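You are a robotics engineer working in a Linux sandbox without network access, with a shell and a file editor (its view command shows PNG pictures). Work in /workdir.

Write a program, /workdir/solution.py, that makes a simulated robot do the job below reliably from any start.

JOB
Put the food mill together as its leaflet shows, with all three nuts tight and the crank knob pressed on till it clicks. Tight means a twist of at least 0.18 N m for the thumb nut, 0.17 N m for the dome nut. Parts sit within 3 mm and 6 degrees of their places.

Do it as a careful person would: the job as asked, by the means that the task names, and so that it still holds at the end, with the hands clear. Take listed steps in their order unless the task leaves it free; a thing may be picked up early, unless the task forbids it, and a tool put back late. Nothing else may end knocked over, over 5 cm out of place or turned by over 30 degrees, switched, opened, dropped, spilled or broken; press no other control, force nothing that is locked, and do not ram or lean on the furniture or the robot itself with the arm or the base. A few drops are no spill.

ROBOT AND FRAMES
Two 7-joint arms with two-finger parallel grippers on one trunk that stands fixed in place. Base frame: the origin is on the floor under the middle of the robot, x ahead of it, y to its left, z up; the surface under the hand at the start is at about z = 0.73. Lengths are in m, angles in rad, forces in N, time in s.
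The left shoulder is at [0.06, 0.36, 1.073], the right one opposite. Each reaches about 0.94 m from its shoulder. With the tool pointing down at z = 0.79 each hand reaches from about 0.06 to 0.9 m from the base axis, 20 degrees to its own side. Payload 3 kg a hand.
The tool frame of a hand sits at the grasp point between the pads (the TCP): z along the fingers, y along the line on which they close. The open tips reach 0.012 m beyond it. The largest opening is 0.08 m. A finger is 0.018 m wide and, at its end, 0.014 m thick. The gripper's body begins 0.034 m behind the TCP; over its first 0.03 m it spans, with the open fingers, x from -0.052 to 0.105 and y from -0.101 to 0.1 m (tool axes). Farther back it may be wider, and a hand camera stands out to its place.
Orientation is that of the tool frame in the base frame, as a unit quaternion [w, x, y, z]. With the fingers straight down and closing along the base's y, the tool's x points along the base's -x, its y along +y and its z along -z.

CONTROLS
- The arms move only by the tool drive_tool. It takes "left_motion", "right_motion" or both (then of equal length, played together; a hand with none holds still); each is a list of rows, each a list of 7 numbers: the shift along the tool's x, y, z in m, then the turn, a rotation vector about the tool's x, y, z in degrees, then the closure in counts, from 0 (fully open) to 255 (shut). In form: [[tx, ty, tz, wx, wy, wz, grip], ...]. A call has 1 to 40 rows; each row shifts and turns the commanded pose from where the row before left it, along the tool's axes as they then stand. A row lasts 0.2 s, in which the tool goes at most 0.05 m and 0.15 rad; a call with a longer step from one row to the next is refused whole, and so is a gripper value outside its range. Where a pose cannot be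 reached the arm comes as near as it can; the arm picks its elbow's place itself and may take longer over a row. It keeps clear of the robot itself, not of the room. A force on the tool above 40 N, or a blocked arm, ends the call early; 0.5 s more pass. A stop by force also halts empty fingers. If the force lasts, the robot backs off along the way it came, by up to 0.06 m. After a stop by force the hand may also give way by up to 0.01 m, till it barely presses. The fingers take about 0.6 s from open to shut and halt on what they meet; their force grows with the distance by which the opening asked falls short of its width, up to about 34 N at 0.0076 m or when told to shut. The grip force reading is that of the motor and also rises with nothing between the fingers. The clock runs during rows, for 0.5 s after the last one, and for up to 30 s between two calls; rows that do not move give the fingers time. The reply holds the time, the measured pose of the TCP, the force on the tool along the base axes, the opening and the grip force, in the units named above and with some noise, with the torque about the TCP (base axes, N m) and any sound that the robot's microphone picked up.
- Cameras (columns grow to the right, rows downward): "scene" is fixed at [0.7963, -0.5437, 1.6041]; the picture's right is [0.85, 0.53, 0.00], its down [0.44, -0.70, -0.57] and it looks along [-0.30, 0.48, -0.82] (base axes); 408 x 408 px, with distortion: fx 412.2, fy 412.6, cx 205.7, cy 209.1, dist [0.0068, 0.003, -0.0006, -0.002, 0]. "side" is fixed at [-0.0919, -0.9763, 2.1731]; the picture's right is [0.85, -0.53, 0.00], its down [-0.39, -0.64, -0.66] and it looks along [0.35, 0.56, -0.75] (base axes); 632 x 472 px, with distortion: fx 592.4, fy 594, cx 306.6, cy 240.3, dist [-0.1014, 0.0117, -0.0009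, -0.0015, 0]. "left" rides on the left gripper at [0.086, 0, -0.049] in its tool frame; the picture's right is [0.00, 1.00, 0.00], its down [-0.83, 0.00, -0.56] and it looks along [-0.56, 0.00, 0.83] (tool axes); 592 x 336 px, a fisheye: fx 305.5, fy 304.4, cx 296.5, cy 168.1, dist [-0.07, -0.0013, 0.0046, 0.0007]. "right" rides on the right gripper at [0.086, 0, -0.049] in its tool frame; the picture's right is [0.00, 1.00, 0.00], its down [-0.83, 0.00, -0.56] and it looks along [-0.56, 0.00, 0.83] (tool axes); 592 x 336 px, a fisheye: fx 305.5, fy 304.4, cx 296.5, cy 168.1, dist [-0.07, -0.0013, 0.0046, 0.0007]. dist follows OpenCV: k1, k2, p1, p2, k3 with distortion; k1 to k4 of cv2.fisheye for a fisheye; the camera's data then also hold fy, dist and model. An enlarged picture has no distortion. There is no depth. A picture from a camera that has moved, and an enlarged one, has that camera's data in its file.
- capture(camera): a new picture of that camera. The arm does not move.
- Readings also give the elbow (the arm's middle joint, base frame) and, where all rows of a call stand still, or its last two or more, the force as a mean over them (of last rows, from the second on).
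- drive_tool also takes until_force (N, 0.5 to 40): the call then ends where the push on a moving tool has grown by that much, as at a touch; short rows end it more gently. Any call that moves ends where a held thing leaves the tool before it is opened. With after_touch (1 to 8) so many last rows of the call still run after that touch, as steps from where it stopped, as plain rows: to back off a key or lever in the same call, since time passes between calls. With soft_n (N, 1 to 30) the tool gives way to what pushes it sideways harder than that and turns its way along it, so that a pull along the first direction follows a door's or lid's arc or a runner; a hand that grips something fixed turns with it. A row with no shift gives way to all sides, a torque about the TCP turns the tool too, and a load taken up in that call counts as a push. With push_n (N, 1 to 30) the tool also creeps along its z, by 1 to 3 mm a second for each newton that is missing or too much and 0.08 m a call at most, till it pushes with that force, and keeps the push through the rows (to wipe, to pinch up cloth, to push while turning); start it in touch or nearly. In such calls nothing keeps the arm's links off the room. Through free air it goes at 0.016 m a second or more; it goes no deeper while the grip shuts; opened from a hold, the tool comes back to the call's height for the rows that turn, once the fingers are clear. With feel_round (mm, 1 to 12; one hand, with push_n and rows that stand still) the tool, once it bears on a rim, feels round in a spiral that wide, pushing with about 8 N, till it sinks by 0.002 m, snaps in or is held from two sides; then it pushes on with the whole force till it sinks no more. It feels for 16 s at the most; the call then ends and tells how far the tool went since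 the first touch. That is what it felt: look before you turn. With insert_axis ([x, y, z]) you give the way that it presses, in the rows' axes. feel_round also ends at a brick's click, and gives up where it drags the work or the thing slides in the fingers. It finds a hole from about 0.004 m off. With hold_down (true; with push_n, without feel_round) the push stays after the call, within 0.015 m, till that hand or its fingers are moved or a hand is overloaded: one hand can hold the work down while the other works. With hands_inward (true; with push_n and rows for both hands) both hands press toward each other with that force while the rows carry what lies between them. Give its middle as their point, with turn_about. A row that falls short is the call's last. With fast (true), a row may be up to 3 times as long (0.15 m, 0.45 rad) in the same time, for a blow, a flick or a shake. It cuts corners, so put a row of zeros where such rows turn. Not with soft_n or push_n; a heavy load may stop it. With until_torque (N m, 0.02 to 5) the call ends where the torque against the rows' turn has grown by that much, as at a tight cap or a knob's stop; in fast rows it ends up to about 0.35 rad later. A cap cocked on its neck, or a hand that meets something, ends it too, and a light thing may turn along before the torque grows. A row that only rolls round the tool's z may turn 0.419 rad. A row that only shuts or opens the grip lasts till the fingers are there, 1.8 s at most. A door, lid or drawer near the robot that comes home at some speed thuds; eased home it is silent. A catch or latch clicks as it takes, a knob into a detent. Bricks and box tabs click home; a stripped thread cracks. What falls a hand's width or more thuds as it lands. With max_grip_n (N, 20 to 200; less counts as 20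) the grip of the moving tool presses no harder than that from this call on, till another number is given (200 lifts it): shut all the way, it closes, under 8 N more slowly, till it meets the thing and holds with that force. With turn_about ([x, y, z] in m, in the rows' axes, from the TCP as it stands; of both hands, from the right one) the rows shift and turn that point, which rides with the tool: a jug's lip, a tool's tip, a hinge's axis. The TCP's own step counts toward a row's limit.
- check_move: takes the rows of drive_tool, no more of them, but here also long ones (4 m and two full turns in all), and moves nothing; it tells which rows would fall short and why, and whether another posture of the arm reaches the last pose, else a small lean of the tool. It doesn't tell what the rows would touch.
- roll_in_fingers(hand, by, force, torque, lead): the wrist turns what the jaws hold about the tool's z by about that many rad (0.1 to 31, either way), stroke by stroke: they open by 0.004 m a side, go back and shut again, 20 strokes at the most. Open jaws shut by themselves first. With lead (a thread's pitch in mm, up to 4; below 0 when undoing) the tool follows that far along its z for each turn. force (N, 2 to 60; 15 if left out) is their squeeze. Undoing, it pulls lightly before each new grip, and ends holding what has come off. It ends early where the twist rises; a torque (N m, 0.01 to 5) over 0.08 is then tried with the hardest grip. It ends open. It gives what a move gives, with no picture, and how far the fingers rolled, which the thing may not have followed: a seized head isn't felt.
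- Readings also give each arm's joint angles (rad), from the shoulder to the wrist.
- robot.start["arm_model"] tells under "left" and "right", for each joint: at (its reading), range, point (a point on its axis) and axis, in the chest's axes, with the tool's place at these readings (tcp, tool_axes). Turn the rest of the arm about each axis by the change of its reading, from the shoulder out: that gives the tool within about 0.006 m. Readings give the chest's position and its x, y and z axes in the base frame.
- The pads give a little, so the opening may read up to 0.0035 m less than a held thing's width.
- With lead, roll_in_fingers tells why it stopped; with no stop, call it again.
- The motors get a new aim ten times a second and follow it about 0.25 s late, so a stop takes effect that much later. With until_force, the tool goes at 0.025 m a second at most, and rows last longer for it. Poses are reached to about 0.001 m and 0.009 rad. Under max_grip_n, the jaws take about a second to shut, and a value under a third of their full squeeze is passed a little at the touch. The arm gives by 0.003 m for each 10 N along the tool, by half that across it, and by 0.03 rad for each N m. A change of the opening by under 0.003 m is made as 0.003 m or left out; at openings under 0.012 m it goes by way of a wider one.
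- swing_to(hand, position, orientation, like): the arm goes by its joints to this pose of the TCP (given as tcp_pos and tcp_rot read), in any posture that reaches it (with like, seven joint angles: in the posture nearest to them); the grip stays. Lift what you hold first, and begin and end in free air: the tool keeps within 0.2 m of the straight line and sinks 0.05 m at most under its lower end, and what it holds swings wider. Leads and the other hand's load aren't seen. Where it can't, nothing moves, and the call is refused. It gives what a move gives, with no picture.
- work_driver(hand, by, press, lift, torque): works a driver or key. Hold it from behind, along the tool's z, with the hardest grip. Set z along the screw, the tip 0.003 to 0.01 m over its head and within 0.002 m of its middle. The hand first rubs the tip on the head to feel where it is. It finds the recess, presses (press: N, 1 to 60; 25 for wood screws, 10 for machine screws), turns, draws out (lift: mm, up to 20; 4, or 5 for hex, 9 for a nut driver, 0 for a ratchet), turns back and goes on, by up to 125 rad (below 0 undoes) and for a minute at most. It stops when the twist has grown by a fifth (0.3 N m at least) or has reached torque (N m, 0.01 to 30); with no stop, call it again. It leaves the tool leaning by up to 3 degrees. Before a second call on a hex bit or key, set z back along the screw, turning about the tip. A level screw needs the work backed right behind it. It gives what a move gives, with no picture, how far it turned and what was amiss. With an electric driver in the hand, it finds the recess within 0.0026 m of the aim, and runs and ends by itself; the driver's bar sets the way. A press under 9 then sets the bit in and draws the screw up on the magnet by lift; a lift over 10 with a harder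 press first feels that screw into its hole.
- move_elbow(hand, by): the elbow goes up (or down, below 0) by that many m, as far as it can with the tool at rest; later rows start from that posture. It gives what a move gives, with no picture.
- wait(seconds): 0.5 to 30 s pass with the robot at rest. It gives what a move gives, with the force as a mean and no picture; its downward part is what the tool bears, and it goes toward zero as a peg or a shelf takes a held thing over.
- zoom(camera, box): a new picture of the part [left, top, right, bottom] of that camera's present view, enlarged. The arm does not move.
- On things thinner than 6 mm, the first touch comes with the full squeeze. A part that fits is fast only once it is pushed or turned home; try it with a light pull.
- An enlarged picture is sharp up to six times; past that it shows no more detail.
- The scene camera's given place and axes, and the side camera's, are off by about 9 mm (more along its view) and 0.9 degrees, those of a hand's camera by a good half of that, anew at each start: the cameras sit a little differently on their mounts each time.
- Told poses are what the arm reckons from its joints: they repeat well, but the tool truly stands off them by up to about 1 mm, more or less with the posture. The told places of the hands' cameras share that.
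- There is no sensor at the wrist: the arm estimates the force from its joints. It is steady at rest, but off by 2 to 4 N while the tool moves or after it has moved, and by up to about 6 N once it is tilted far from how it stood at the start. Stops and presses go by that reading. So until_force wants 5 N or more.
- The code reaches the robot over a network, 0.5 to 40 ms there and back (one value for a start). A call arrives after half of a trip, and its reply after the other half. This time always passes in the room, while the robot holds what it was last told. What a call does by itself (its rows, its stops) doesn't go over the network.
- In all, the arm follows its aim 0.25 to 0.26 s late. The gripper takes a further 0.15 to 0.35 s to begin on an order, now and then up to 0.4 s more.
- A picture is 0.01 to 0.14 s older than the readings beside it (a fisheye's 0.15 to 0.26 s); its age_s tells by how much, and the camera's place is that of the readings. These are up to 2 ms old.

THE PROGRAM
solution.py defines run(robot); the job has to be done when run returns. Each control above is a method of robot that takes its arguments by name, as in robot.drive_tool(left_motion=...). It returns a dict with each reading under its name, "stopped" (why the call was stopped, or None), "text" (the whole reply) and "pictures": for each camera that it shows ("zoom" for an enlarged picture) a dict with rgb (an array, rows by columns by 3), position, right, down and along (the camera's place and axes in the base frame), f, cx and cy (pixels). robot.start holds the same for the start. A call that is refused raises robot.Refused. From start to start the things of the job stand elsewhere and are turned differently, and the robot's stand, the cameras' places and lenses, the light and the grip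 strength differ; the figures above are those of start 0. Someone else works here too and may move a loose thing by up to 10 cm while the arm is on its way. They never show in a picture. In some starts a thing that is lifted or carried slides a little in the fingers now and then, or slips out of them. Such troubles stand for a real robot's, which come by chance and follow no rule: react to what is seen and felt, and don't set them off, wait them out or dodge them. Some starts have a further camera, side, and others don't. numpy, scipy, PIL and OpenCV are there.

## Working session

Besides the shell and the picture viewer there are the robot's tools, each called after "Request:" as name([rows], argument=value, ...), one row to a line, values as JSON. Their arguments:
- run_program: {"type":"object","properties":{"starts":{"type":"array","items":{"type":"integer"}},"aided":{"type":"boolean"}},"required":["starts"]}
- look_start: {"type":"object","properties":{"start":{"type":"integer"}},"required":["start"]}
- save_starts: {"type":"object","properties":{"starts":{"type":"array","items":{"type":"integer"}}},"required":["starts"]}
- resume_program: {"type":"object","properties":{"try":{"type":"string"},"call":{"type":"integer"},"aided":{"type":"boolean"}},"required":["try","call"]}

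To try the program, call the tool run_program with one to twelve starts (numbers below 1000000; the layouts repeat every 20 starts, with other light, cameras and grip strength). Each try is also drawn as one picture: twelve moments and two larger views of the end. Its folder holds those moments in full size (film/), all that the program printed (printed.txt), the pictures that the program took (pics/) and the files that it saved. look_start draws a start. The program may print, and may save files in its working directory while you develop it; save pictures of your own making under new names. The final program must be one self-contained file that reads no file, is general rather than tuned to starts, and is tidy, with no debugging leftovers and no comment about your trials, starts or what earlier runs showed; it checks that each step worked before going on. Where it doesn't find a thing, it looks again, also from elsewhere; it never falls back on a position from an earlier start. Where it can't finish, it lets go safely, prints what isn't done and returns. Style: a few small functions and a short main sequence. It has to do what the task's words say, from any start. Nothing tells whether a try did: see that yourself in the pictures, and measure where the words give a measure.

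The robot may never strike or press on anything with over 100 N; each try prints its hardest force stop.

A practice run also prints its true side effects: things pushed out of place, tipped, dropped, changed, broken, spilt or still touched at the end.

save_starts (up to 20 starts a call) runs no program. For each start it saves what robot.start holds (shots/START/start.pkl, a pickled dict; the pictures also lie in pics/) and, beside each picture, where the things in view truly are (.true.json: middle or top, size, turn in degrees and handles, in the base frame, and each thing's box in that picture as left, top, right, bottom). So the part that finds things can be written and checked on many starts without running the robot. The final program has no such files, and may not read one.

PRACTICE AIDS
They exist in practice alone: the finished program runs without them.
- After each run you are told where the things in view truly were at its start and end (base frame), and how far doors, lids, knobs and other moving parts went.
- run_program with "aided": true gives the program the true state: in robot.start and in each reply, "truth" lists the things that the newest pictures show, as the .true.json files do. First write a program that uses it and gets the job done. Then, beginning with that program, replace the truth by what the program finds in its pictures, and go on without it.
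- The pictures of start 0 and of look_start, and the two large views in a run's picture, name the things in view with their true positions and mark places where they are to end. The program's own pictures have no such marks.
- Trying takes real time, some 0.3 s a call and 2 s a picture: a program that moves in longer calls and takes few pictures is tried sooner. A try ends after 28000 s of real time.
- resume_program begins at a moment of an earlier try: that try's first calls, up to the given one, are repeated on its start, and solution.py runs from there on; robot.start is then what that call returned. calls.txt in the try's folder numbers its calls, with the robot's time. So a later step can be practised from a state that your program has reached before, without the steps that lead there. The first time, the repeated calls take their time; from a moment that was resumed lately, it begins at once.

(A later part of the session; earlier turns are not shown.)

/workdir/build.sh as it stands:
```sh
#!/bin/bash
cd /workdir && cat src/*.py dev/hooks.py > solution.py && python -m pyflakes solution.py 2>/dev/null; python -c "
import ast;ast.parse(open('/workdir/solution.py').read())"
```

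Request:
resume_program(try="027_start70", call=526, aided=true)

```text
start 70: the program ran to its end; ended at 1934 s after 55 calls; force stops 0; side effects: mill crank is still touched; mill dome is still touched; picture: runs/028_start70/film.png
truly, at the start (base frame, m): mill hopper middle [0.477, -0.231, 0.799], turned -90.0 degrees; sieve disc middle [0.575, 0.125, 0.757], turned 90.0 degrees; paddle rotor middle [0.561, 0.002, 0.791], turned -170.0 degrees; cross bar middle [0.475, 0.05, 0.751], turned -90.0 degrees; bearing bush middle [0.421, -0.087, 0.747], turned 101.0 degrees; crank arm middle [0.389, 0.071, 0.758], turned 133.0 degrees; thumb nut middle [0.294, 0.172, 0.737], turned -133.0 degrees; thumb nut middle [0.433, 0.203, 0.742], turned 1.0 degrees; dome nut middle [0.28, 0.086, 0.738], turned 26.0 degrees; crank knob middle [0.427, -0.017, 0.753], turned -55.0 degrees; shaker beaker middle [0.53, 0.27, 0.796], turned -90.0 degrees; gravy shaker leaflet middle [0.844, 0.27, 0.863], turned -90.0 degrees; food mill leaflet middle [0.777, -0.272, 0.863], turned -95.0 degrees; sealing ring middle [0.427, 0.275, 0.75], turned 90.0 degrees; tea towel middle [0.438, -0.529, 0.759], its own corners [[0.587, -0.484, 0.737], [0.45, -0.507, 0.737], [0.318, -0.603, 0.748], [0.409, -0.542, 0.788]], 19% lying open; wooden tray middle [0.46, -0.505, 0.747], turned -90.0 degrees
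truly, at the end (base frame, m): mill hopper middle [0.479, -0.23, 0.799], turned -89.0 degrees; sieve disc middle [0.515, -0.23, 0.787], turned 68.0 degrees; paddle rotor middle [0.515, -0.23, 0.835], turned -166.0 degrees; cross bar middle [0.515, -0.23, 0.856], turned -88.0 degrees; bearing bush middle [0.514, -0.23, 0.86], turned 94.0 degrees; crank arm middle [0.503, -0.198, 0.883], turned 109.0 degrees; thumb nut middle [0.511, -0.129, 0.866], turned 81.0 degrees; thumb nut middle [0.517, -0.329, 0.866], turned -91.0 degrees; dome nut middle [0.514, -0.23, 0.887], turned 62.0 degrees; crank knob middle [0.427, -0.017, 0.753], turned -55.0 degrees; mill parts board middle [0.48, 0.05, 0.744], turned -90.0 degrees; food mill leaflet middle [0.777, -0.272, 0.863], turned -95.0 degrees; wooden tray middle [0.46, -0.505, 0.747], turned -90.0 degrees; tea towel middle [0.438, -0.529, 0.759], its own corners [[0.587, -0.484, 0.737], [0.45, -0.507, 0.737], [0.318, -0.603, 0.748], [0.409, -0.542, 0.788]], 19% lying open
z 0.05 FL [-1.4, -0.2, 1.4] yaw 110.5 
ccw crank-rotor 5.0 nut-rotor 174.0 crank 109.0 ([503, -197, 883], 0) nut ([514, -229, 887], 0) Tz -0.12 FL [-1.9, -0.6, 1.4] yaw 113.8 
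ccw crank-rotor 5.0 nut-rotor 174.0 crank 111.0 ([502, -197, 883], 1) nut ([514, -229, 887], 1) Tz -0.33 FL [-3.3, -1.5, 1.4] yaw 116.8 
ccw crank-rotor 5.0 nut-rotor 177.0 crank 111.0 ([502, -198, 883], 1) nut ([514, -229, 887], 1) Tz -0.14 FL [-3.4, -2.0, 0.9] yaw 120.3 
ccw crank-rotor 5.0 nut-rotor 180.0 crank 111.0 ([502, -198, 883], 0) nut ([515, -229, 887], 0) Tz -0.11 FL [-3.2, -2.1, 1.6] yaw 123.8 
ccw crank-rotor 5.0 nut-rotor 184.0 crank 111.0 ([502, -198, 883], 1) nut ([514, -229, 887], 1) Tz -0.28 FL [-3.4, -1.7, 1.0] yaw 127.3 
ccw crank-rotor 5.0 nut-rotor 187.0 crank 111.0 ([502, -198, 883], 0) nut ([514, -229, 887], 0) Tz -0.21 FL [-3.5, -1.7, 1.5] yaw 130.2 
ccw crank-rotor 5.0 nut-rotor 191.0 crank 110.0 ([502, -198, 883], 0) nut ([514, -229, 887], 0) Tz -0.25 FL [-3.4, -1.6, 1.4] yaw 133.5 
ccw crank-rotor 5.0 nut-rotor 193.0 crank 111.0 ([502, -198, 883], 0) nut ([514, -229, 887], 0) Tz -0.13 FL [-3.2, -1.8, 1.5] yaw 136.9 
ccw crank-rotor 5.0 nut-rotor 198.0 crank 110.0 ([502, -198, 883], 1) nut ([513, -230, 887], 1) Tz -0.06 FL [-3.1, -1.8, 1.9] yaw 140.1 
ccw crank-rotor 5.0 nut-rotor 201.0 crank 110.0 ([503, -197, 883], 1) nut ([514, -229, 887], 1) Tz -0.08 FL [-3.1, -1.2, 1.6] yaw 143.7 
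ccw crank-rotor 5.0 nut-rotor 205.0 crank 109.0 ([503, -197, 883], 1) nut ([514, -229, 887], 1) Tz 0.03 FL [-1.8, 0.0, 1.6] yaw 147.0 
ccw crank-rotor 6.0 nut-rotor 208.0 crank 110.0 ([502, -198, 883], 1) nut ([514, -229, 887], 1) Tz -0.15 FL [-3.1, -0.6, 1.5] yaw 149.6 
ccw crank-rotor 5.0 nut-rotor 212.0 crank 109.0 ([502, -198, 883], 1) nut ([513, -230, 887], 1) Tz -0.16 FL [-2.8, -1.0, 1.9] yaw 153.7 
ccw crank-rotor 6.0 nut-rotor 215.0 crank 110.0 ([503, -198, 883], 1) nut ([514, -229, 887], 1) Tz -0.14 FL [-1.9, -0.7, 2.1] yaw 156.7 
ccw crank-rotor 5.0 nut-rotor 218.0 crank 109.0 ([502, -198, 883], 1) nut ([513, -230, 887], 1) Tz 0.01 FL [-1.9, -0.9, 2.6] yaw 159.9 
ccw crank-rotor 5.0 nut-rotor 222.0 crank 109.0 ([503, -198, 883], 1) nut ([514, -230, 887], 1) Tz -0.15 FL [-1.3, -1.3, 2.5] yaw 163.7 
ccw crank-rotor 5.0 nut-rotor 225.0 crank 109.0 ([503, -198, 883], 0) nut ([513, -230, 887], 0) Tz -0.13 FL [-2.0, 0.6, 2.1] yaw 166.4 
ccw crank-rotor 5.0 nut-rotor 228.0 crank 109.0 ([503, -198, 883], 1) nut ([514, -230, 887], 1) Tz -0.03 FL [-1.6, 0.4, 2.2] yaw 169.9
```

```bash
cd /workdir && cut -c1-200 $(ls -d runs/* | tail -1)/printed.txt | head -17
```

```text
start crank-rotor 6.0 nut-rotor 175.0 crank 149.0 ([485, -213, 883], 0) nut ([513, -231, 887], 0) Tz -0.08 FL [-2.3, 0.6, 3.1] yaw 150.7 
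gripped crank-rotor 6.0 nut-rotor 175.0 crank 149.0 ([485, -212, 883], 1) nut ([514, -230, 887], 1) Tz -0.06 FL [-1.2, -0.2, 1.5] yaw 150.8 
cw crank-rotor 6.0 nut-rotor 175.0 crank 138.0 ([489, -208, 884], 1) nut ([514, -230, 887], 1) Tz -0.03 FL [-1.1, -0.3, 1.5] yaw 140.4 
cw crank-rotor 5.0 nut-rotor 174.0 crank 126.0 ([494, -202, 883], 0) nut ([514, -229, 887], 0) Tz -0.12 FL [-1.4, -0.6, 1.6] yaw 129.8 
cw crank-rotor 5.0 nut-rotor 174.0 crank 116.0 ([499, -199, 883], 0) nut ([514, -229, 887], 0) Tz -0.19 FL [-1.6, -0.6, 1.6] yaw 120.0 
cw crank-rotor 5.0 nut-rotor 174.0 crank 105.0 ([505, -196, 883], 1) nut ([514, -229, 887], 1) Tz -0.23 FL [-1.6, -0.5, 1.7] yaw 109.3 
cw crank-rotor 6.0 nut-rotor 175.0 crank 96.0 ([511, -195, 883], 1) nut ([514, -229, 887], 1) Tz -0.05 FL [-1.5, -0.5, 1.8] yaw 99.6 
ccw crank-rotor 6.0 nut-rotor 175.0 crank 103.0 ([507, -197, 883], 1) nut ([515, -230, 887], 1) Tz -0.01 FL [-1.1, -0.8, 1.8] yaw 106.8 
ccw crank-rotor 5.0 nut-rotor 174.0 crank 106.0 ([504, -197, 883], 1) nut ([514, -229, 887], 1) Tz 0.05 FL [-1.4, -0.2, 1.4] yaw 110.5 
ccw crank-rotor 5.0 nut-rotor 174.0 crank 109.0 ([503, -197, 883], 0) nut ([514, -229, 887], 0) Tz -0.12 FL [-1.9, -0.6, 1.4] yaw 113.8 
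ccw crank-rotor 5.0 nut-rotor 174.0 crank 111.0 ([502, -197, 883], 1) nut ([514, -229, 887], 1) Tz -0.33 FL [-3.3, -1.5, 1.4] yaw 116.8 
ccw crank-rotor 5.0 nut-rotor 177.0 crank 111.0 ([502, -198, 883], 1) nut ([514, -229, 887], 1) Tz -0.14 FL [-3.4, -2.0, 0.9] yaw 120.3 
ccw crank-rotor 5.0 nut-rotor 180.0 crank 111.0 ([502, -198, 883], 0) nut ([515, -229, 887], 0) Tz -0.11 FL [-3.2, -2.1, 1.6] yaw 123.8 
ccw crank-rotor 5.0 nut-rotor 184.0 crank 111.0 ([502, -198, 883], 1) nut ([514, -229, 887], 1) Tz -0.28 FL [-3.4, -1.7, 1.0] yaw 127.3 
ccw crank-rotor 5.0 nut-rotor 187.0 crank 111.0 ([502, -198, 883], 0) nut ([514, -229, 887], 0) Tz -0.21 FL [-3.5, -1.7, 1.5] yaw 130.2 
ccw crank-rotor 5.0 nut-rotor 191.0 crank 110.0 ([502, -198, 883], 0) nut ([514, -229, 887], 0) Tz -0.25 FL [-3.4, -1.6, 1.4] yaw 133.5 
ccw crank-rotor 5.0 nut-rotor 193.0 crank 111.0 ([502, -198, 883], 0) nut ([514, -229, 887], 0) Tz -0.13 FL [-3.2, -1.8, 1.5] yaw 136.9 
```

```bash
cd /workdir && ./build.sh && wc -l src/*.py solution.py && cat src/h_steps.py
```

```text
   154 src/a_geometry.py
   112 src/b_parts.py
   166 src/c_vision.py
   208 src/d_hand.py
   156 src/e_survey.py
   213 src/f_bench.py
   248 src/g_handling.py
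   147 src/h_steps.py
  1448 solution.py
  2852 total
# ---------------------------------------------------------------- fastening

def reach_round(bench, part, pose, yaw):
    """Puts the right hand's open fingers round a part that stands on the mill at that pose. Gives the tool's pose."""
    hand = bench.right
    hold, width = part.holds[0]
    tool = tool_pose((*pose[:2, 3], (bench.seat(part) @ hold)[2, 3] + 9), yaw)
    hand.load = None
    hand.open(width + 12)
    if apart(hand.pose, tool) > 15:
        bench.use(hand).travel(shift(z=45) @ tool)
        hand.feel(tool)
    hand.move(tool, stride=4)
    return tool


def screw_down(hand, tool, stretch):
    """Turns a nut till it is tight. After each stretch of so many rad the tool goes back to its pose."""
    turned = 0
    while turned < 75:
        turned += hand.roll(stretch, 0.21)
        note('rolled', turned, hand.pose[:3, 3] - tool[:3, 3], hand.stopped)
        stopped = hand.stopped
        hand.move(tool)
        if stopped and 'twist' in stopped:
            note('last', hand.roll(0.9, 0.3), hand.stopped)
        if stopped:
            return 'twist' in stopped
    return False


def tighten_thumb_nut(bench, part, pose):
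    hand = bench.right
    tight = screw_down(hand, reach_round(bench, part, pose, hand.bearing(pose) + 100), 5)
    hand.move(shift(z=60) @ hand.pose, stride=15)
    return tight


def tighten_dome_nut(bench, part, pose):
    """The rotor turns with this nut, so the left fingertips stand in the crank's way."""
    right, left, axis = bench.right, bench.left, placed(np.eye(4), bench.mill[:3, 3])
    stops = {way: axis @ turn(z=way) @ tool_pose((-74, 0, 150), 0, -55)
             for way in left.bearing(axis) + np.array([0, -12, 12, -25, 25, -40])}
    way = min(stops, key=lambda way: left.crowding(stops[way], 0, bench.mill_points()) + abs(way - left.bearing(axis)) / 9)
    tool = reach_round(bench, part, pose, way + 208)
    left.open(0)
    left.travel(stops[way] @ shift(z=-110))
    left.move(stops[way], stride=5, until_force=9)
    note('stop', way, left.bearing(axis), inv(stops[way]) @ left.pose)
    tight = apart(left.pose, stops[way]) < 5 and screw_down(right, tool, 1)
    left.move(left.pose @ shift(z=-110), stride=12)
    left.park()
    if tight:
        back = (rotvec(bench.mill)[2] - way - 19) % 360 - 180
        middle = right.bearing(axis) + 60
        right.move(tool_pose(right.pose[:3, 3], middle - back / 2))
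        right.open(0)
        right.move(tool_pose(right.pose[:3, 3], middle + back / 2))
        right.open(40)
    right.move(shift(z=60) @ right.pose, stride=15)
    return tight


def press_knob(bench, part, pose):
    hand = bench.right
    if not hand.load:
        reach_round(bench, part, pose, hand.bearing(pose))
        hand.open(0)
    for force in (12, 15, 18, 21, 24, 27, 30):
        if not hand.clicked:
            hand.push(-pose[:3, 2], force)
            note('pressed', force, hand.pose, hand.clicked)
    hand.move(shift(z=1.5) @ hand.pose)
    release(hand)
    return hand.clicked


def let_go(bench, part, pose):
    release(next(hand for hand in bench.hands if hand.load))
    return True


# ---------------------------------------------------------------- the job

def bring(bench, part, last_seen):
    """Takes the part to its seat, laying it down anew on the way if it lies badly. Gives its pose, still held."""
    for _ in range(5):
        pose, views = locate(bench, part, last_seen.get(part))
        last_seen[part] = pose
        grip, goal = plan(bench, part, pose)
        hand = grip.hand
        pick(bench, grip, views)
        if goal is not None:
            hand.clicked = False
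            set_on(bench, hand, inv(bench.seat(part)) @ goal @ grip.held)
            return hand.pose @ hand.load.held
        last_seen[part] = lay_down(hand, lay_poses(bench, hand.load))
    raise Trouble(f'the {part.name} does not come to lie so that it can be fitted')


def fit(bench, part, fasten):
    """Does one step of the leaflet, and tries again until the pictures show the part on its seat."""
    last_seen, pose = {}, None
    for attempt in range(7):
        try:
            if pose is None:
                if attempt or bench.mill is None or part.host in (paddle_rotor, crank_arm):
                    look_at_seat(bench, part)
                pose = last_seen[part] = bring(bench, part, last_seen)
            fast = fasten(bench, part, pose)
            pose = measure(bench, part, look_at_mill(bench, part))
            off = np.inf if pose is None else norm(off_seat(bench, part, pose))
            if fast and off < (4 if fasten is let_go else 7):
                bench.fitted[part] = inv(bench.mill) @ pose
                return
            if off > 10:
                pose = None
            raise Trouble(f'the {part.name} is not yet home')
        except (Trouble, bench.right.robot.Refused) as trouble:
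            print(f'Trouble: {trouble}.')
            note('TROUBLE', trouble)
            recover(bench)
            if fasten is let_go:
                pose = None
    raise Trouble(f'the {part.name} could not be fitted')


STEPS = [(sieve_disc, let_go), (paddle_rotor, let_go), (cross_bar, let_go), (bearing_bush, let_go),
         *[(nut, tighten_thumb_nut) for nut in thumb_nuts],
         (crank_arm, let_go), (dome_nut, tighten_dome_nut), (crank_knob, press_knob)]


def run(robot):
    bench = Bench(robot)
    try:
        for hand in bench.hands:
            hand.calibrate()
        bench.survey()
        for part, fasten in STEPS:
            fit(bench, part, fasten)
        print('The food mill is assembled.')
    except (Trouble, robot.Refused) as trouble:
        print(f'Giving up: {trouble}. Not fitted:', ', '.join(part.name for part, _ in STEPS if part not in bench.fitted))
        recover(bench)
    for hand in bench.hands:
        with suppress(Trouble):
            hand.park()
```

```bash
cd /workdir && cat src/d_hand.py src/g_handling.py
```

```text
# ---------------------------------------------------------------- the hands

CAMERA = shift(86, 0, -49) @ turn(y=-34.25) @ turn(z=90)
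TRAVEL = 955.0
FINGER_EDGES = [((8.84, 9.43, -4.49), (8.74, 9.47, 9.20)), ((8.73, 8.05, -4.73), (-8.42, 7.99, -4.85)),
                ((-8.91, 8.71, -4.42), (-8.48, 0.59, -4.41)), ((7.62, 9.66, 11.88), (6.57, 0.66, 12.50)),
                ((9.15, 8.12, -5.21), (10.36, 17.74, -21.62)), ((-9.06, 8.20, -5.13), (-9.92, 15.02, -17.06)),
                ((8.88, 15.96, -5.21), (10.20, 23.90, -19.11)), ((8.78, 14.29, -4.64), (9.09, 14.00, 9.09)),
                ((-8.64, -0.01, -4.75), (-8.69, -0.06, 1.67))]


def hand_blocks(opening):
    """Boxes round the fingers, the body, the camera and the wrist, in the tool frame."""
    gap = opening / 2
    finger = [(-9, 9, gap, gap + 14.5, -5, 12), (-10.5, 10.5, gap + 8, gap + 21, -13, -5),
              (-10.5, 10.5, gap + 12, gap + 27, -34, -13)]
    mirrored = [(x0, x1, -y1, -y0, z0, z1) for x0, x1, y0, y1, z0, z1 in finger]
    return np.array(finger + mirrored + [(-21, 21, -101, 101, -105, -34), (-52, -21, -16, 16, -80, -44),
                                         (72, 106, -14, 14, -80, -43), (21, 80, -6, 6, -100, -62),
                                         (-48, 48, -48, 48, -220, -105)])


def tool_pose(place, yaw, pitch=0.0):
    """Fingers down. At yaw 0 the camera is on the robot's side; a positive pitch raises it."""
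    return shift(*place) @ turn(z=yaw) @ turn(y=pitch) @ DOWN


def viewpoint(point, yaw, pitch, distance):
    """The tool's pose that puts the point in the middle of the camera's picture."""
    tool = tool_pose((0, 0, 0), yaw, pitch)
    return placed(tool, point - moved(tool @ CAMERA, (0, 0, distance)))


def gaps(tool, opening, points, approach=0):
    """How far each point is from each box of the hand, as it comes along its fingers to that pose; below 0 inside."""
    blocks, local = hand_blocks(opening)[:, None], moved(inv(tool), points)
    local = local[(local[:, 2] < 25) & (abs(local[:, :2]) < 120).all(1)]
    beyond = np.maximum(blocks[..., 0::2] - (0, 0, approach) - local, local - blocks[..., 1::2])
    return norm(beyond.clip(0), axis=2) + beyond.max(2).clip(max=0)


class Hand:
    """One arm with its gripper and its camera."""

    def __init__(self, robot, side):
        self.robot, self.side, self.grip, self.mount = robot, side, 0, CAMERA
        self.sign = 1 if side == 'left' else -1
        self.shoulder = np.array([60, 360 * self.sign, 1073])
        self.home = tool_pose((330, 500 * self.sign, 1100), 0)
        self.load, self.clicked = None, False
        self.read(robot.start)
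        self.posture = list(self.joints)

    def read(self, reply):
        w, *xyz = reply[self.side + '_tcp_rot']
        self.pose = shift(*np.multiply(reply[self.side + '_tcp_pos'], 1000))
        self.pose[:3, :3] = Rotation.from_quat([*xyz, w]).as_matrix()
        self.opening, self.stopped = reply[self.side + '_opening'] * 1000, reply.get('stopped')
        self.joints = reply[self.side + '_joint angles']
        self.clicked |= any(sound in str(reply.get('heard')) for sound in ('snap', 'click'))
        return reply

    def yaw_and_lean(self, pose):
        """A tool's orientation as a yaw within the wrist's range, followed by a lean."""
        lean, least = rotvec(tipping(-UP, pose[:3, 2])), -180 - 65 * self.sign
        return (rotvec(turn(*-lean) @ pose @ DOWN)[2] - least) % 360 + least, lean

    def rows(self, poses, stride, sweep):
        """The rows of drive_tool that lead through the poses."""
        path = [self.pose]
        for start, goal in zip([self.pose, *poses], poses):
            (yaw0, lean0), (yaw1, lean1) = self.yaw_and_lean(start), self.yaw_and_lean(goal)
            way = goal[:3, 3] - start[:3, 3]
            if abs(yaw1 - yaw0) > 350:
                yaw1 -= 360 * np.sign(yaw1 - yaw0)
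            count = int(max(norm(way) / stride, (abs(yaw1 - yaw0) + norm(lean1 - lean0)) / sweep)) + 1
            for part in np.arange(1, count + 1) / count:
                path.append(shift(*start[:3, 3] + part * way) @ turn(*lean0 + part * (lean1 - lean0))
                            @ turn(z=yaw0 + part * (yaw1 - yaw0)) @ DOWN)
        steps = [inv(a) @ b for a, b in zip(path, path[1:])]
        return [[*(step[:3, 3] / 1000).tolist(), *rotvec(step).tolist(), self.grip] for step in steps]

    def still(self, count):
        return [[0, 0, 0, 0, 0, 0, self.grip]] * count

    def drive(self, rows, **guards):
        for first in range(0, len(rows), 40):
            self.read(self.robot.drive_tool(**{self.side + '_motion': rows[first:first + 40]}, **guards))
            if self.stopped:
                note('stopped', self.side, self.pose, self.stopped[:90])
                if self.load and 'left the tool' in self.stopped:
                    raise Trouble(f'the {self.load.part.name} has slipped out of the fingers')
                return

    def move(self, *poses, stride=35.0, **guards):
        self.drive(self.rows(poses, stride, 8) + self.still(3), **guards)

    def feel(self, goal):
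        """Moves slowly, and stops at a touch."""
        self.move(goal, stride=2, until_force=7)

    def push(self, way, force, **options):
        self.drive(self.still(4), push_n=force, insert_axis=(way @ self.pose[:3, :3]).tolist(), **options)

    def open(self, width):
        self.grip = int(np.clip(255 * (1 - width / 80), 0, 255))
        self.drive(self.still(1))

    def roll(self, by, torque):
        """Screws a nut down by that many rad. Tells how far the fingers went."""
        reply = self.read(self.robot.roll_in_fingers(hand=self.side, by=by, force=15, torque=torque, lead=1))
        self.grip = int(255 * (1 - self.opening / 80))
        return reply['fingers rolled']

    def route(self, *goals, height=TRAVEL):
        """The way through the goals: each time up, across at the height or above, and down."""
        poses = []
        for start, goal in zip([self.pose, *goals], goals):
            poses += [shift(z=max(0, height - pose[2, 3])) @ pose for pose in (start, goal)] + [goal]
        return poses

    def arrives(self, goal):
        """Travels to the goal over the top of things, and tells whether the arm got there."""
        hang = max(0, moved(self.load.held, self.load.part.shape.points)[:, 2].max() - 40) if self.load else 0
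        self.move(*self.route(goal, height=TRAVEL + hang))
        if not self.stopped and apart(self.pose, goal) > 5:
            self.move(goal)
        if apart(self.pose, goal) > 5: note('travel', self.side, self.pose, goal, self.reply['text'][:400].replace('\n', ' '))
        return not self.stopped and apart(self.pose, goal) < 5

    def travel(self, goal):
        if not self.arrives(goal):
            raise Trouble(f'the {self.side} hand did not get where it was sent')

    def park(self):
        """Goes home, and there takes up its first posture again."""
        if apart(self.pose, self.home) > 20:
            self.travel(self.home)
            with suppress(self.robot.Refused):
                self.read(self.robot.swing_to(hand=self.side, position=(self.home[:3, 3] / 1000).tolist(),
                                              orientation=[0, 0, 1, 0], like=self.posture))
            note('parked', self.side, self.joints)

    def stretch(self, pose):
        """How far the wrist is from the shoulder with the tool at that pose."""
        x, y, z = (self.shoulder - pose[:3, 3]) @ pose[:3, :3]
        return np.hypot(np.hypot(x, y) - 88, z + 210)

    def bearing(self, pose):
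        x, y, _ = pose[:3, 3] - self.shoulder
        return np.degrees(np.arctan2(y, x))

    def reaches(self, *goals):
        if max(map(self.stretch, goals)) > 712:
            return False
        rows = self.rows(self.route(*goals), 400, 90)
        return 'would fall short' not in self.robot.check_move(**{self.side + '_motion': rows})['text']

    def awkward(self, tool):
        """A cost for poses near the ends of the arm's reach and of its wrist's range."""
        yaw = (self.bearing(tool) - self.yaw_and_lean(tool)[0]) * self.sign
        return abs(yaw - 10) / 40 + max(0, abs(yaw - 45) - 125) / 4 + max(0, self.stretch(tool) - 685) ** 2 / 50

    def crowding(self, tool, opening, obstacles):
        """A cost for all that the hand and the wrist come too near to, at that pose and on the way in."""
        margins = np.array([3] * 6 + [10] * 5)[:, None]
        cost = ((1 - gaps(tool, opening, obstacles, 50) / margins).clip(0) ** 2).max(0).sum()
        backward = moved(tipping(-UP, tool[:3, 2]) @ turn(z=self.bearing(tool)), (-88, 0, 0))
        wrist = moved(tool, (0, 0, -210)) + backward
        corners = moved(tool, np.concatenate([grid(*box.reshape(3, 2)) for box in hand_blocks(opening)[6:]]))
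        low = min(corners[:, 2].min(), wrist[2] - 65)
        return cost + (1 - norm(obstacles - wrist, axis=1) / 80).clip(0).sum() + 10 * max(0, TABLE + 5 - low)

    def zoom(self, column, row, half):
        half = int(np.clip(half, 45, 168))
        left = int(np.clip(column - half, 0, 592 - 2 * half))
        top = int(np.clip(row - half, 0, 336 - 2 * half))
        reply = self.robot.zoom(camera=self.side, box=[left, top, left + 2 * half, top + 2 * half])
        picture = reply['pictures']['zoom']
        left, _, right = np.linalg.svd(np.transpose([picture['right'], picture['down'], picture['along']]))
        self.pose[:3, :3] = left @ right @ CAMERA[:3, :3].T
        return picture

    def look(self, point, radius):
        """An enlarged picture of what lies within the radius of the point."""
        local = moved(inv(self.pose @ self.mount), point)
        off = np.arctan2(norm(local[:2]), local[2])
        column, row = (296, 168) + 305 * off * (1 - 0.07 * off ** 2) * unit(local[:2])
        picture = self.zoom(column, row, 320 * np.arctan(radius / norm(local)))
        fingers = [block(*box + np.tile((-0.6, 0.6), 3)) for box in hand_blocks(self.opening)[:7]]
        screens = [moved(self.pose, np.concatenate(fingers))]
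        if self.load and norm(point - self.pose[:3, 3]) > 40:
            screens.append(moved(self.pose @ self.load.held, self.load.part.shape.faces))
        return View(picture, self.pose @ self.mount, screens)

    def calibrate(self):
        """Finds how the camera sits on its mount, from the edges of the open fingers."""
        finger = np.array(FINGER_EDGES) + (0, self.opening / 2, 0)
        fingers = Shape(wires=[*finger, *finger * (1, -1, 1)], spacing=0.7)
        views = [View(self.zoom(296 + side * 145, 281, 55), CAMERA) for side in (-1, 1)]
        steps = np.arange(-14, 14.1, 1.5)
        guesses = [search(fingers, [np.eye(4)], views, grid(steps, steps, steps), blur)[0][1] for blur in (0.5, 0.8, 1.2)]
        pose, share = max((refine(fingers, guess, views, 1.5, 0.15, (1e-7,) * 6) for guess in guesses),
                          key=lambda fit: fit[1])
        self.mount = inv(pose) @ CAMERA
        return share


# ---------------------------------------------------------------- choosing a grip

SPARE = 9  # how much wider than a part the fingers open
PITCHES = -26, 50  # how far the hand can lean with its fingertips on the bench


@dataclass
class Grip:
    """A way to take a part: the tool's pose, and the part's pose in the tool frame."""
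    part: Part
    hand: Hand
    tool: np.ndarray
    held: np.ndarray
    width: float
    skew: float
    cant: float
    cost: float


def lowest_tip(tool, opening):
    return moved(tool, grid((-8, 8), (-opening / 2 - 14, opening / 2 + 14), (11.5,)))[:, 2].min()


def grips(bench, hand, part, pose, holds, skews, obstacles):
    """The grips on the part that lie within the hand's reach."""
    floor = lowest(part.shape, pose) + 1
    ledges = bench.boards[(norm(bench.boards - pose[:3, 3], axis=1) < part.shape.radius + 45) & (bench.boards[:, 2] > floor + 2)]
    for (hold, width), skew, cant in itertools.product(holds, skews, (0,) if part.round else (0, -8, 8, -16, 16)):
        tool = pose @ hold @ turn(y=skew) @ turn(x=cant) @ DOWN @ shift(z=-7.5)
        least = max(0, floor - lowest_tip(tool, width))
        if tool[2, 2] < -0.62 and abs(tool[2, 1]) < 0.3 and hand.stretch(tool) < 712:
            for rise in np.arange(least, 6.5, 3)[:2]:
                raised = shift(z=rise) @ tool
                blocked = -gaps(raised, width + SPARE, ledges, 50).min(initial=0)
                cost = (2 * rise + 25 * blocked + abs(cant) + 30 * abs(tool[2, 1]) + angle(-UP, tool[:3, 2]) / 6
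                        + hand.awkward(raised) + hand.crowding(raised, width + SPARE, obstacles))
                yield Grip(part, hand, raised, inv(raised) @ pose, width, skew, cant, cost)


def ways_to_fit(bench, hand, part, pose, obstacles):
    """Grips with which the part can go straight onto the mill: cost, grip, and the tool's pose there."""
    seat, mill = bench.seat(part), bench.mill_points(part)
    found = grips(bench, hand, part, pose, part.holds, range(-part.skew, part.skew + 1, 5), obstacles)
    for grip, yaw in itertools.product(found, np.arange(0, 360, 360 / part.fold)):
        goal = seat @ turn(z=yaw) @ inv(grip.held)
        if hand.stretch(goal) < 712:
            clear = shift(z=24 * (part is sieve_disc)) @ goal
            crowding = hand.crowding(clear, grip.width + SPARE, mill) / 2
            yield grip.cost + abs(grip.skew) / 2 + hand.awkward(goal) + crowding, grip, goal


def ways_to_lay(bench, hand, part, pose, obstacles):
    """Grips with which the part can be laid down anew, as upright as the hand can turn it."""
    skews = range(-156, 157, 6) if part.round else range(-100, 101, 10)
    for grip in grips(bench, hand, part, pose, [*part.holds, *part.spare_holds], skews, obstacles):
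        pitch = np.clip(grip.skew, *PITCHES)
        tilt = angle(UP, (tool_pose((0, 0, 0), 0, pitch) @ turn(x=-grip.cant) @ grip.held)[:3, 2])
        askew = np.interp(tilt, (part.topples / 4, part.topples * 0.7, part.topples, 96, 120), (0, 25, 100, 110, 190))
        yield grip.cost + 40 + abs(pitch) / 6 + askew, grip, None


def free_spots(bench, part, pose):
    """Places with room for the part that are handy for the right hand, each with a cost."""
    radius, spots = part.shape.radius + 18, []
    ribs = bench.boards[bench.boards[:, 2] > BOARD + 4]
    things = cKDTree(np.concatenate([bench.without(part, pose), bench.mill_points(), ribs])[:, :2])
    for surface, dislike in ((bench.bare_boards, 0), (bench.bare_top, 15)):
        some = surface[(surface[:, :2] % 20 < 4).all(1) & (surface[:, 1] > -250)]
        bare = cKDTree(surface).query_ball_point(some, radius, return_length=True) * 16 / (np.pi * radius ** 2)
        costs = 300 * (0.96 - bare).clip(0) + things.query_ball_point(some[:, :2], radius, return_length=True) / 3
        costs += [3 * bench.right.awkward(placed(DOWN, spot)) for spot in some] + norm(some[:, :2] - (500, 0), axis=1) / 20
        spots += zip(costs + dislike, some)
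    return distinct([(-cost, shift(*spot)) for cost, spot in spots], [])


def lay_poses(bench, grip):
    """The tool's poses that lay the part on a free spot where it can be taken up again, the best first."""
    hand, part, pitch, options = grip.hand, grip.part, np.clip(grip.skew, *PITCHES), []
    for rank, spot in enumerate(free_spots(bench, part, grip.tool @ grip.held)[:15]):
        obstacles = bench.obstacles(spot[:3, 3], part, grip.tool @ grip.held)
        for yaw in range(0, 360, 30):
            tool = tool_pose(spot[:3, 3], yaw, pitch) @ turn(x=-grip.cant)
            points = moved(tool @ grip.held, part.shape.points)
            tool = shift(*spot[:3, 3] - (*points[:, :2].mean(0), min(points[:, 2].min(), lowest_tip(tool, grip.width)))) @ tool
            again = [tool_pose(tool[:3, 3], yaw, np.clip(pitch - grip.skew, *PITCHES))] if part.round else [
                tool @ grip.held @ hold @ DOWN @ shift(z=-7.5) for hold, _ in part.holds]
            costs = [hand.awkward(stop) + hand.crowding(shift(z=4) @ stop, grip.width + SPARE, obstacles)
                     for stop in (tool, *again)]
            options.append((2 * rank + costs[0] + np.mean(costs[1:]), tool))
    return [tool for _, tool in sorted(options, key=lambda option: option[0])[:20]]


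def alike(grip, other):
    return grip.hand is other.hand and apart(grip.tool, other.tool) < 12 and norm(rotvec(inv(other.tool) @ grip.tool)) < 18


def plan(bench, part, pose):
    """The best grip and the tool's pose on the mill that it leads to, or None if the part must be laid down anew."""
    obstacles, options = bench.obstacles(pose[:3, 3], part, pose), []
    for hand in bench.hands:
        ways = list(ways_to_lay(bench, hand, part, pose, obstacles))
        if hand is bench.right or part.skew:
            ways += ways_to_fit(bench, hand, part, pose, obstacles)
        options += [(cost + 5 * (hand is bench.left) + 25 * sum(alike(grip, miss) for miss in bench.misses), grip, goal)
                    for cost, grip, goal in ways]
    failed = []
    for cost, grip, goal in sorted(options, key=lambda option: option[0]):
        if len(failed) > 12 or cost > 300:
            break
        if any(alike(grip, other) for other in failed):
            continue
        if bench.use(grip.hand).reaches(grip.tool):
            if any(grip.hand.reaches(grip.tool, end) for end in (lay_poses(bench, grip) if goal is None else [goal])):
                note('plan lay' if goal is None else 'plan fit', grip.hand.side, cost, grip.cost, grip.skew, grip.width, grip.hand.yaw_and_lean(grip.tool), len(failed))
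                return grip, goal
        failed.append(grip)
    raise Trouble(f'there is no way to take the {part.name}')


# ---------------------------------------------------------------- handling

def way_out(bench, part, pose):
    """The shift that draws a part on the bench out from under the hopper."""
    away = (pose - bench.mill)[:3, 3] * (1, 1, 0)
    if norm(away) < 60 or pose[2, 3] > TABLE + 100:
        return np.zeros(3)
    above, points = cKDTree(bench.mill_points(part)[:, :2]), moved(pose, part.shape.points)
    return next(step for step in np.outer(np.arange(0, 400, 5), unit(away)) if above.query((points + step)[:, :2])[0].min() > 6)


def pick(bench, grip, views):
    """Takes the part and lifts it."""
    part, hand, pose = grip.part, grip.hand, grip.tool @ grip.held
    bench.misses.append(grip)
    hand.open(grip.width + SPARE)
    hand.travel(grip.tool @ shift(z=-45))
    view = hand.look(pose[:3, 3], min(part.shape.radius + 8, 70))
    now, _ = refine(part.shape, pose, [*views, view], 2, 0.4)
    seen, share = refine(part.shape, now, [view], 1.5, 0.5)
    note('pregrasp', part.name, now, share, [view], part.shape, now[:3, 3] - pose[:3, 3], seen[:3, 3] - now[:3, 3])
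    if share < 0.45:
        raise Trouble(f'the {part.name} has been moved')
    tool = shift(*now[:3, 3] - pose[:3, 3]) @ grip.tool
    hand.move(tool @ shift(z=-22), stride=12, until_force=8)
    hand.feel(tool)
    note('at grasp', inv(tool) @ hand.pose)
    if apart(hand.pose, tool) > 4:
        raise Trouble(f'the fingers met something on the way to the {part.name}')
    hand.load = replace(grip, tool=hand.pose, held=inv(hand.pose) @ placed(pose, now[:3, 3]))
    hand.open(0)
    bench.forget(part, pose)
    out = shift(*way_out(bench, part, pose)) @ hand.pose
    hand.move(shift(z=8) @ hand.pose, shift(z=8) @ out, shift(z=30) @ out, stride=8)
    in_hand(bench, hand)
    bench.misses.clear()


def release(hand):
    """Opens the fingers and draws them back."""
    hand.open(hand.opening + SPARE + 2)
    hand.load = None
    hand.move(hand.pose @ shift(z=-25), stride=10)
    hand.move(shift(z=40) @ hand.pose)


def lay_down(hand, tools):
    """Sets the load down at the first of the tool's poses that the arm gets to, and lets go. Gives the load's pose."""
    for tool in tools:
        if hand.reaches(tool) and hand.arrives(shift(z=25) @ tool):
            hand.feel(shift(z=-4) @ tool)
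            pose = hand.pose @ hand.load.held
            note('laid', pose, hand.pose[:3, 3] - tool[:3, 3], hand.yaw_and_lean(tool))
            release(hand)
            return pose
        if hand.stopped:
            break
    raise Trouble(f'the {hand.load.part.name} cannot be laid down')


def recover(bench):
    """After trouble: puts back what is still held, and raises the hands."""
    for hand in bench.hands[::-1]:
        with suppress(Trouble):
            if hand.load and hand.opening > 2:
                lay_down(hand, [hand.load.tool])
        if hand.load:
            hand.load = None
            hand.open(hand.opening + SPARE)
        if hand.pose[2, 3] < TRAVEL:
            hand.move(hand.pose @ shift(z=-35), stride=8)
            hand.move(shift(z=max(0, TRAVEL - hand.pose[2, 3])) @ hand.pose)


def hover(bench, hand, way):
    """Carries the load to just over its seat, turned by way, and makes sure that the mill is still there."""
    part = hand.load.part
    for _ in range(3):
        seat = bench.seat(part) @ way
        hand.travel(seat @ shift(z=part.entry + (80 if part is paddle_rotor else 20)) @ inv(hand.load.held))
        in_hand(bench, hand)
        view = hand.look(moved(bench.mill, (0, 0, 60)), 1000)
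        mill, share = bench.refine_mill([view])
        note('hover', mill, share, [view], HOPPER, inv(bench.mill) @ mill)
        if share > 0.35 and apart(mill, bench.mill) < 3:
            return seat
        look_at_seat(bench, part)
    raise Trouble('the hopper does not stay in its place')


def lower_disc(bench, hand, seat):
    """Lowers the disc into the bowl as far as the rim lets the hand go."""
    goal, rim = seat @ inv(hand.load.held), bench.mill_points()
    goal = next(shift(z=rise) @ goal for rise in range(90) if gaps(shift(z=rise) @ goal, 30, rim).min(initial=9) > 2.5)
    hand.move(shift(z=12) @ goal, stride=10)
    hand.feel(goal)
    note('disc let go', inv(seat) @ hand.pose @ hand.load.held)


def sinks_in(hand, seat):
    """Touches the load down at spots that spiral out from its seat, till it goes in."""
    part, to_tool = hand.load.part, inv(hand.load.held)
    height = part.entry
    for count in range(25):
        aim = seat @ shift(*moved(turn(z=137.5 * count), (0.5 * np.sqrt(count), 0, 0)))
        hand.move(aim @ shift(z=height + 3) @ to_tool, stride=10, until_force=8)
        hand.feel(aim @ shift(z=-3) @ to_tool)
        height = (inv(seat) @ hand.pose @ hand.load.held)[2, 3]
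        note('down', count, inv(seat) @ hand.pose @ hand.load.held)
        if height < part.proud + count / 20:
            return True
        hand.move(shift(z=3) @ hand.pose)
    return False


def set_on(bench, hand, way):
    """Carries the load to the mill and sets it on its seat, turned by way."""
    part = hand.load.part
    for _ in range(3):
        seat = hover(bench, hand, way)
        if part is sieve_disc:
            return lower_disc(bench, hand, seat)
        if sinks_in(hand, seat):
            return
        hand.move(seat @ shift(z=part.entry + 20) @ inv(hand.load.held), stride=8)
        look_at_seat(bench, part)
    raise Trouble(f'the {part.name} does not go onto its seat')
```

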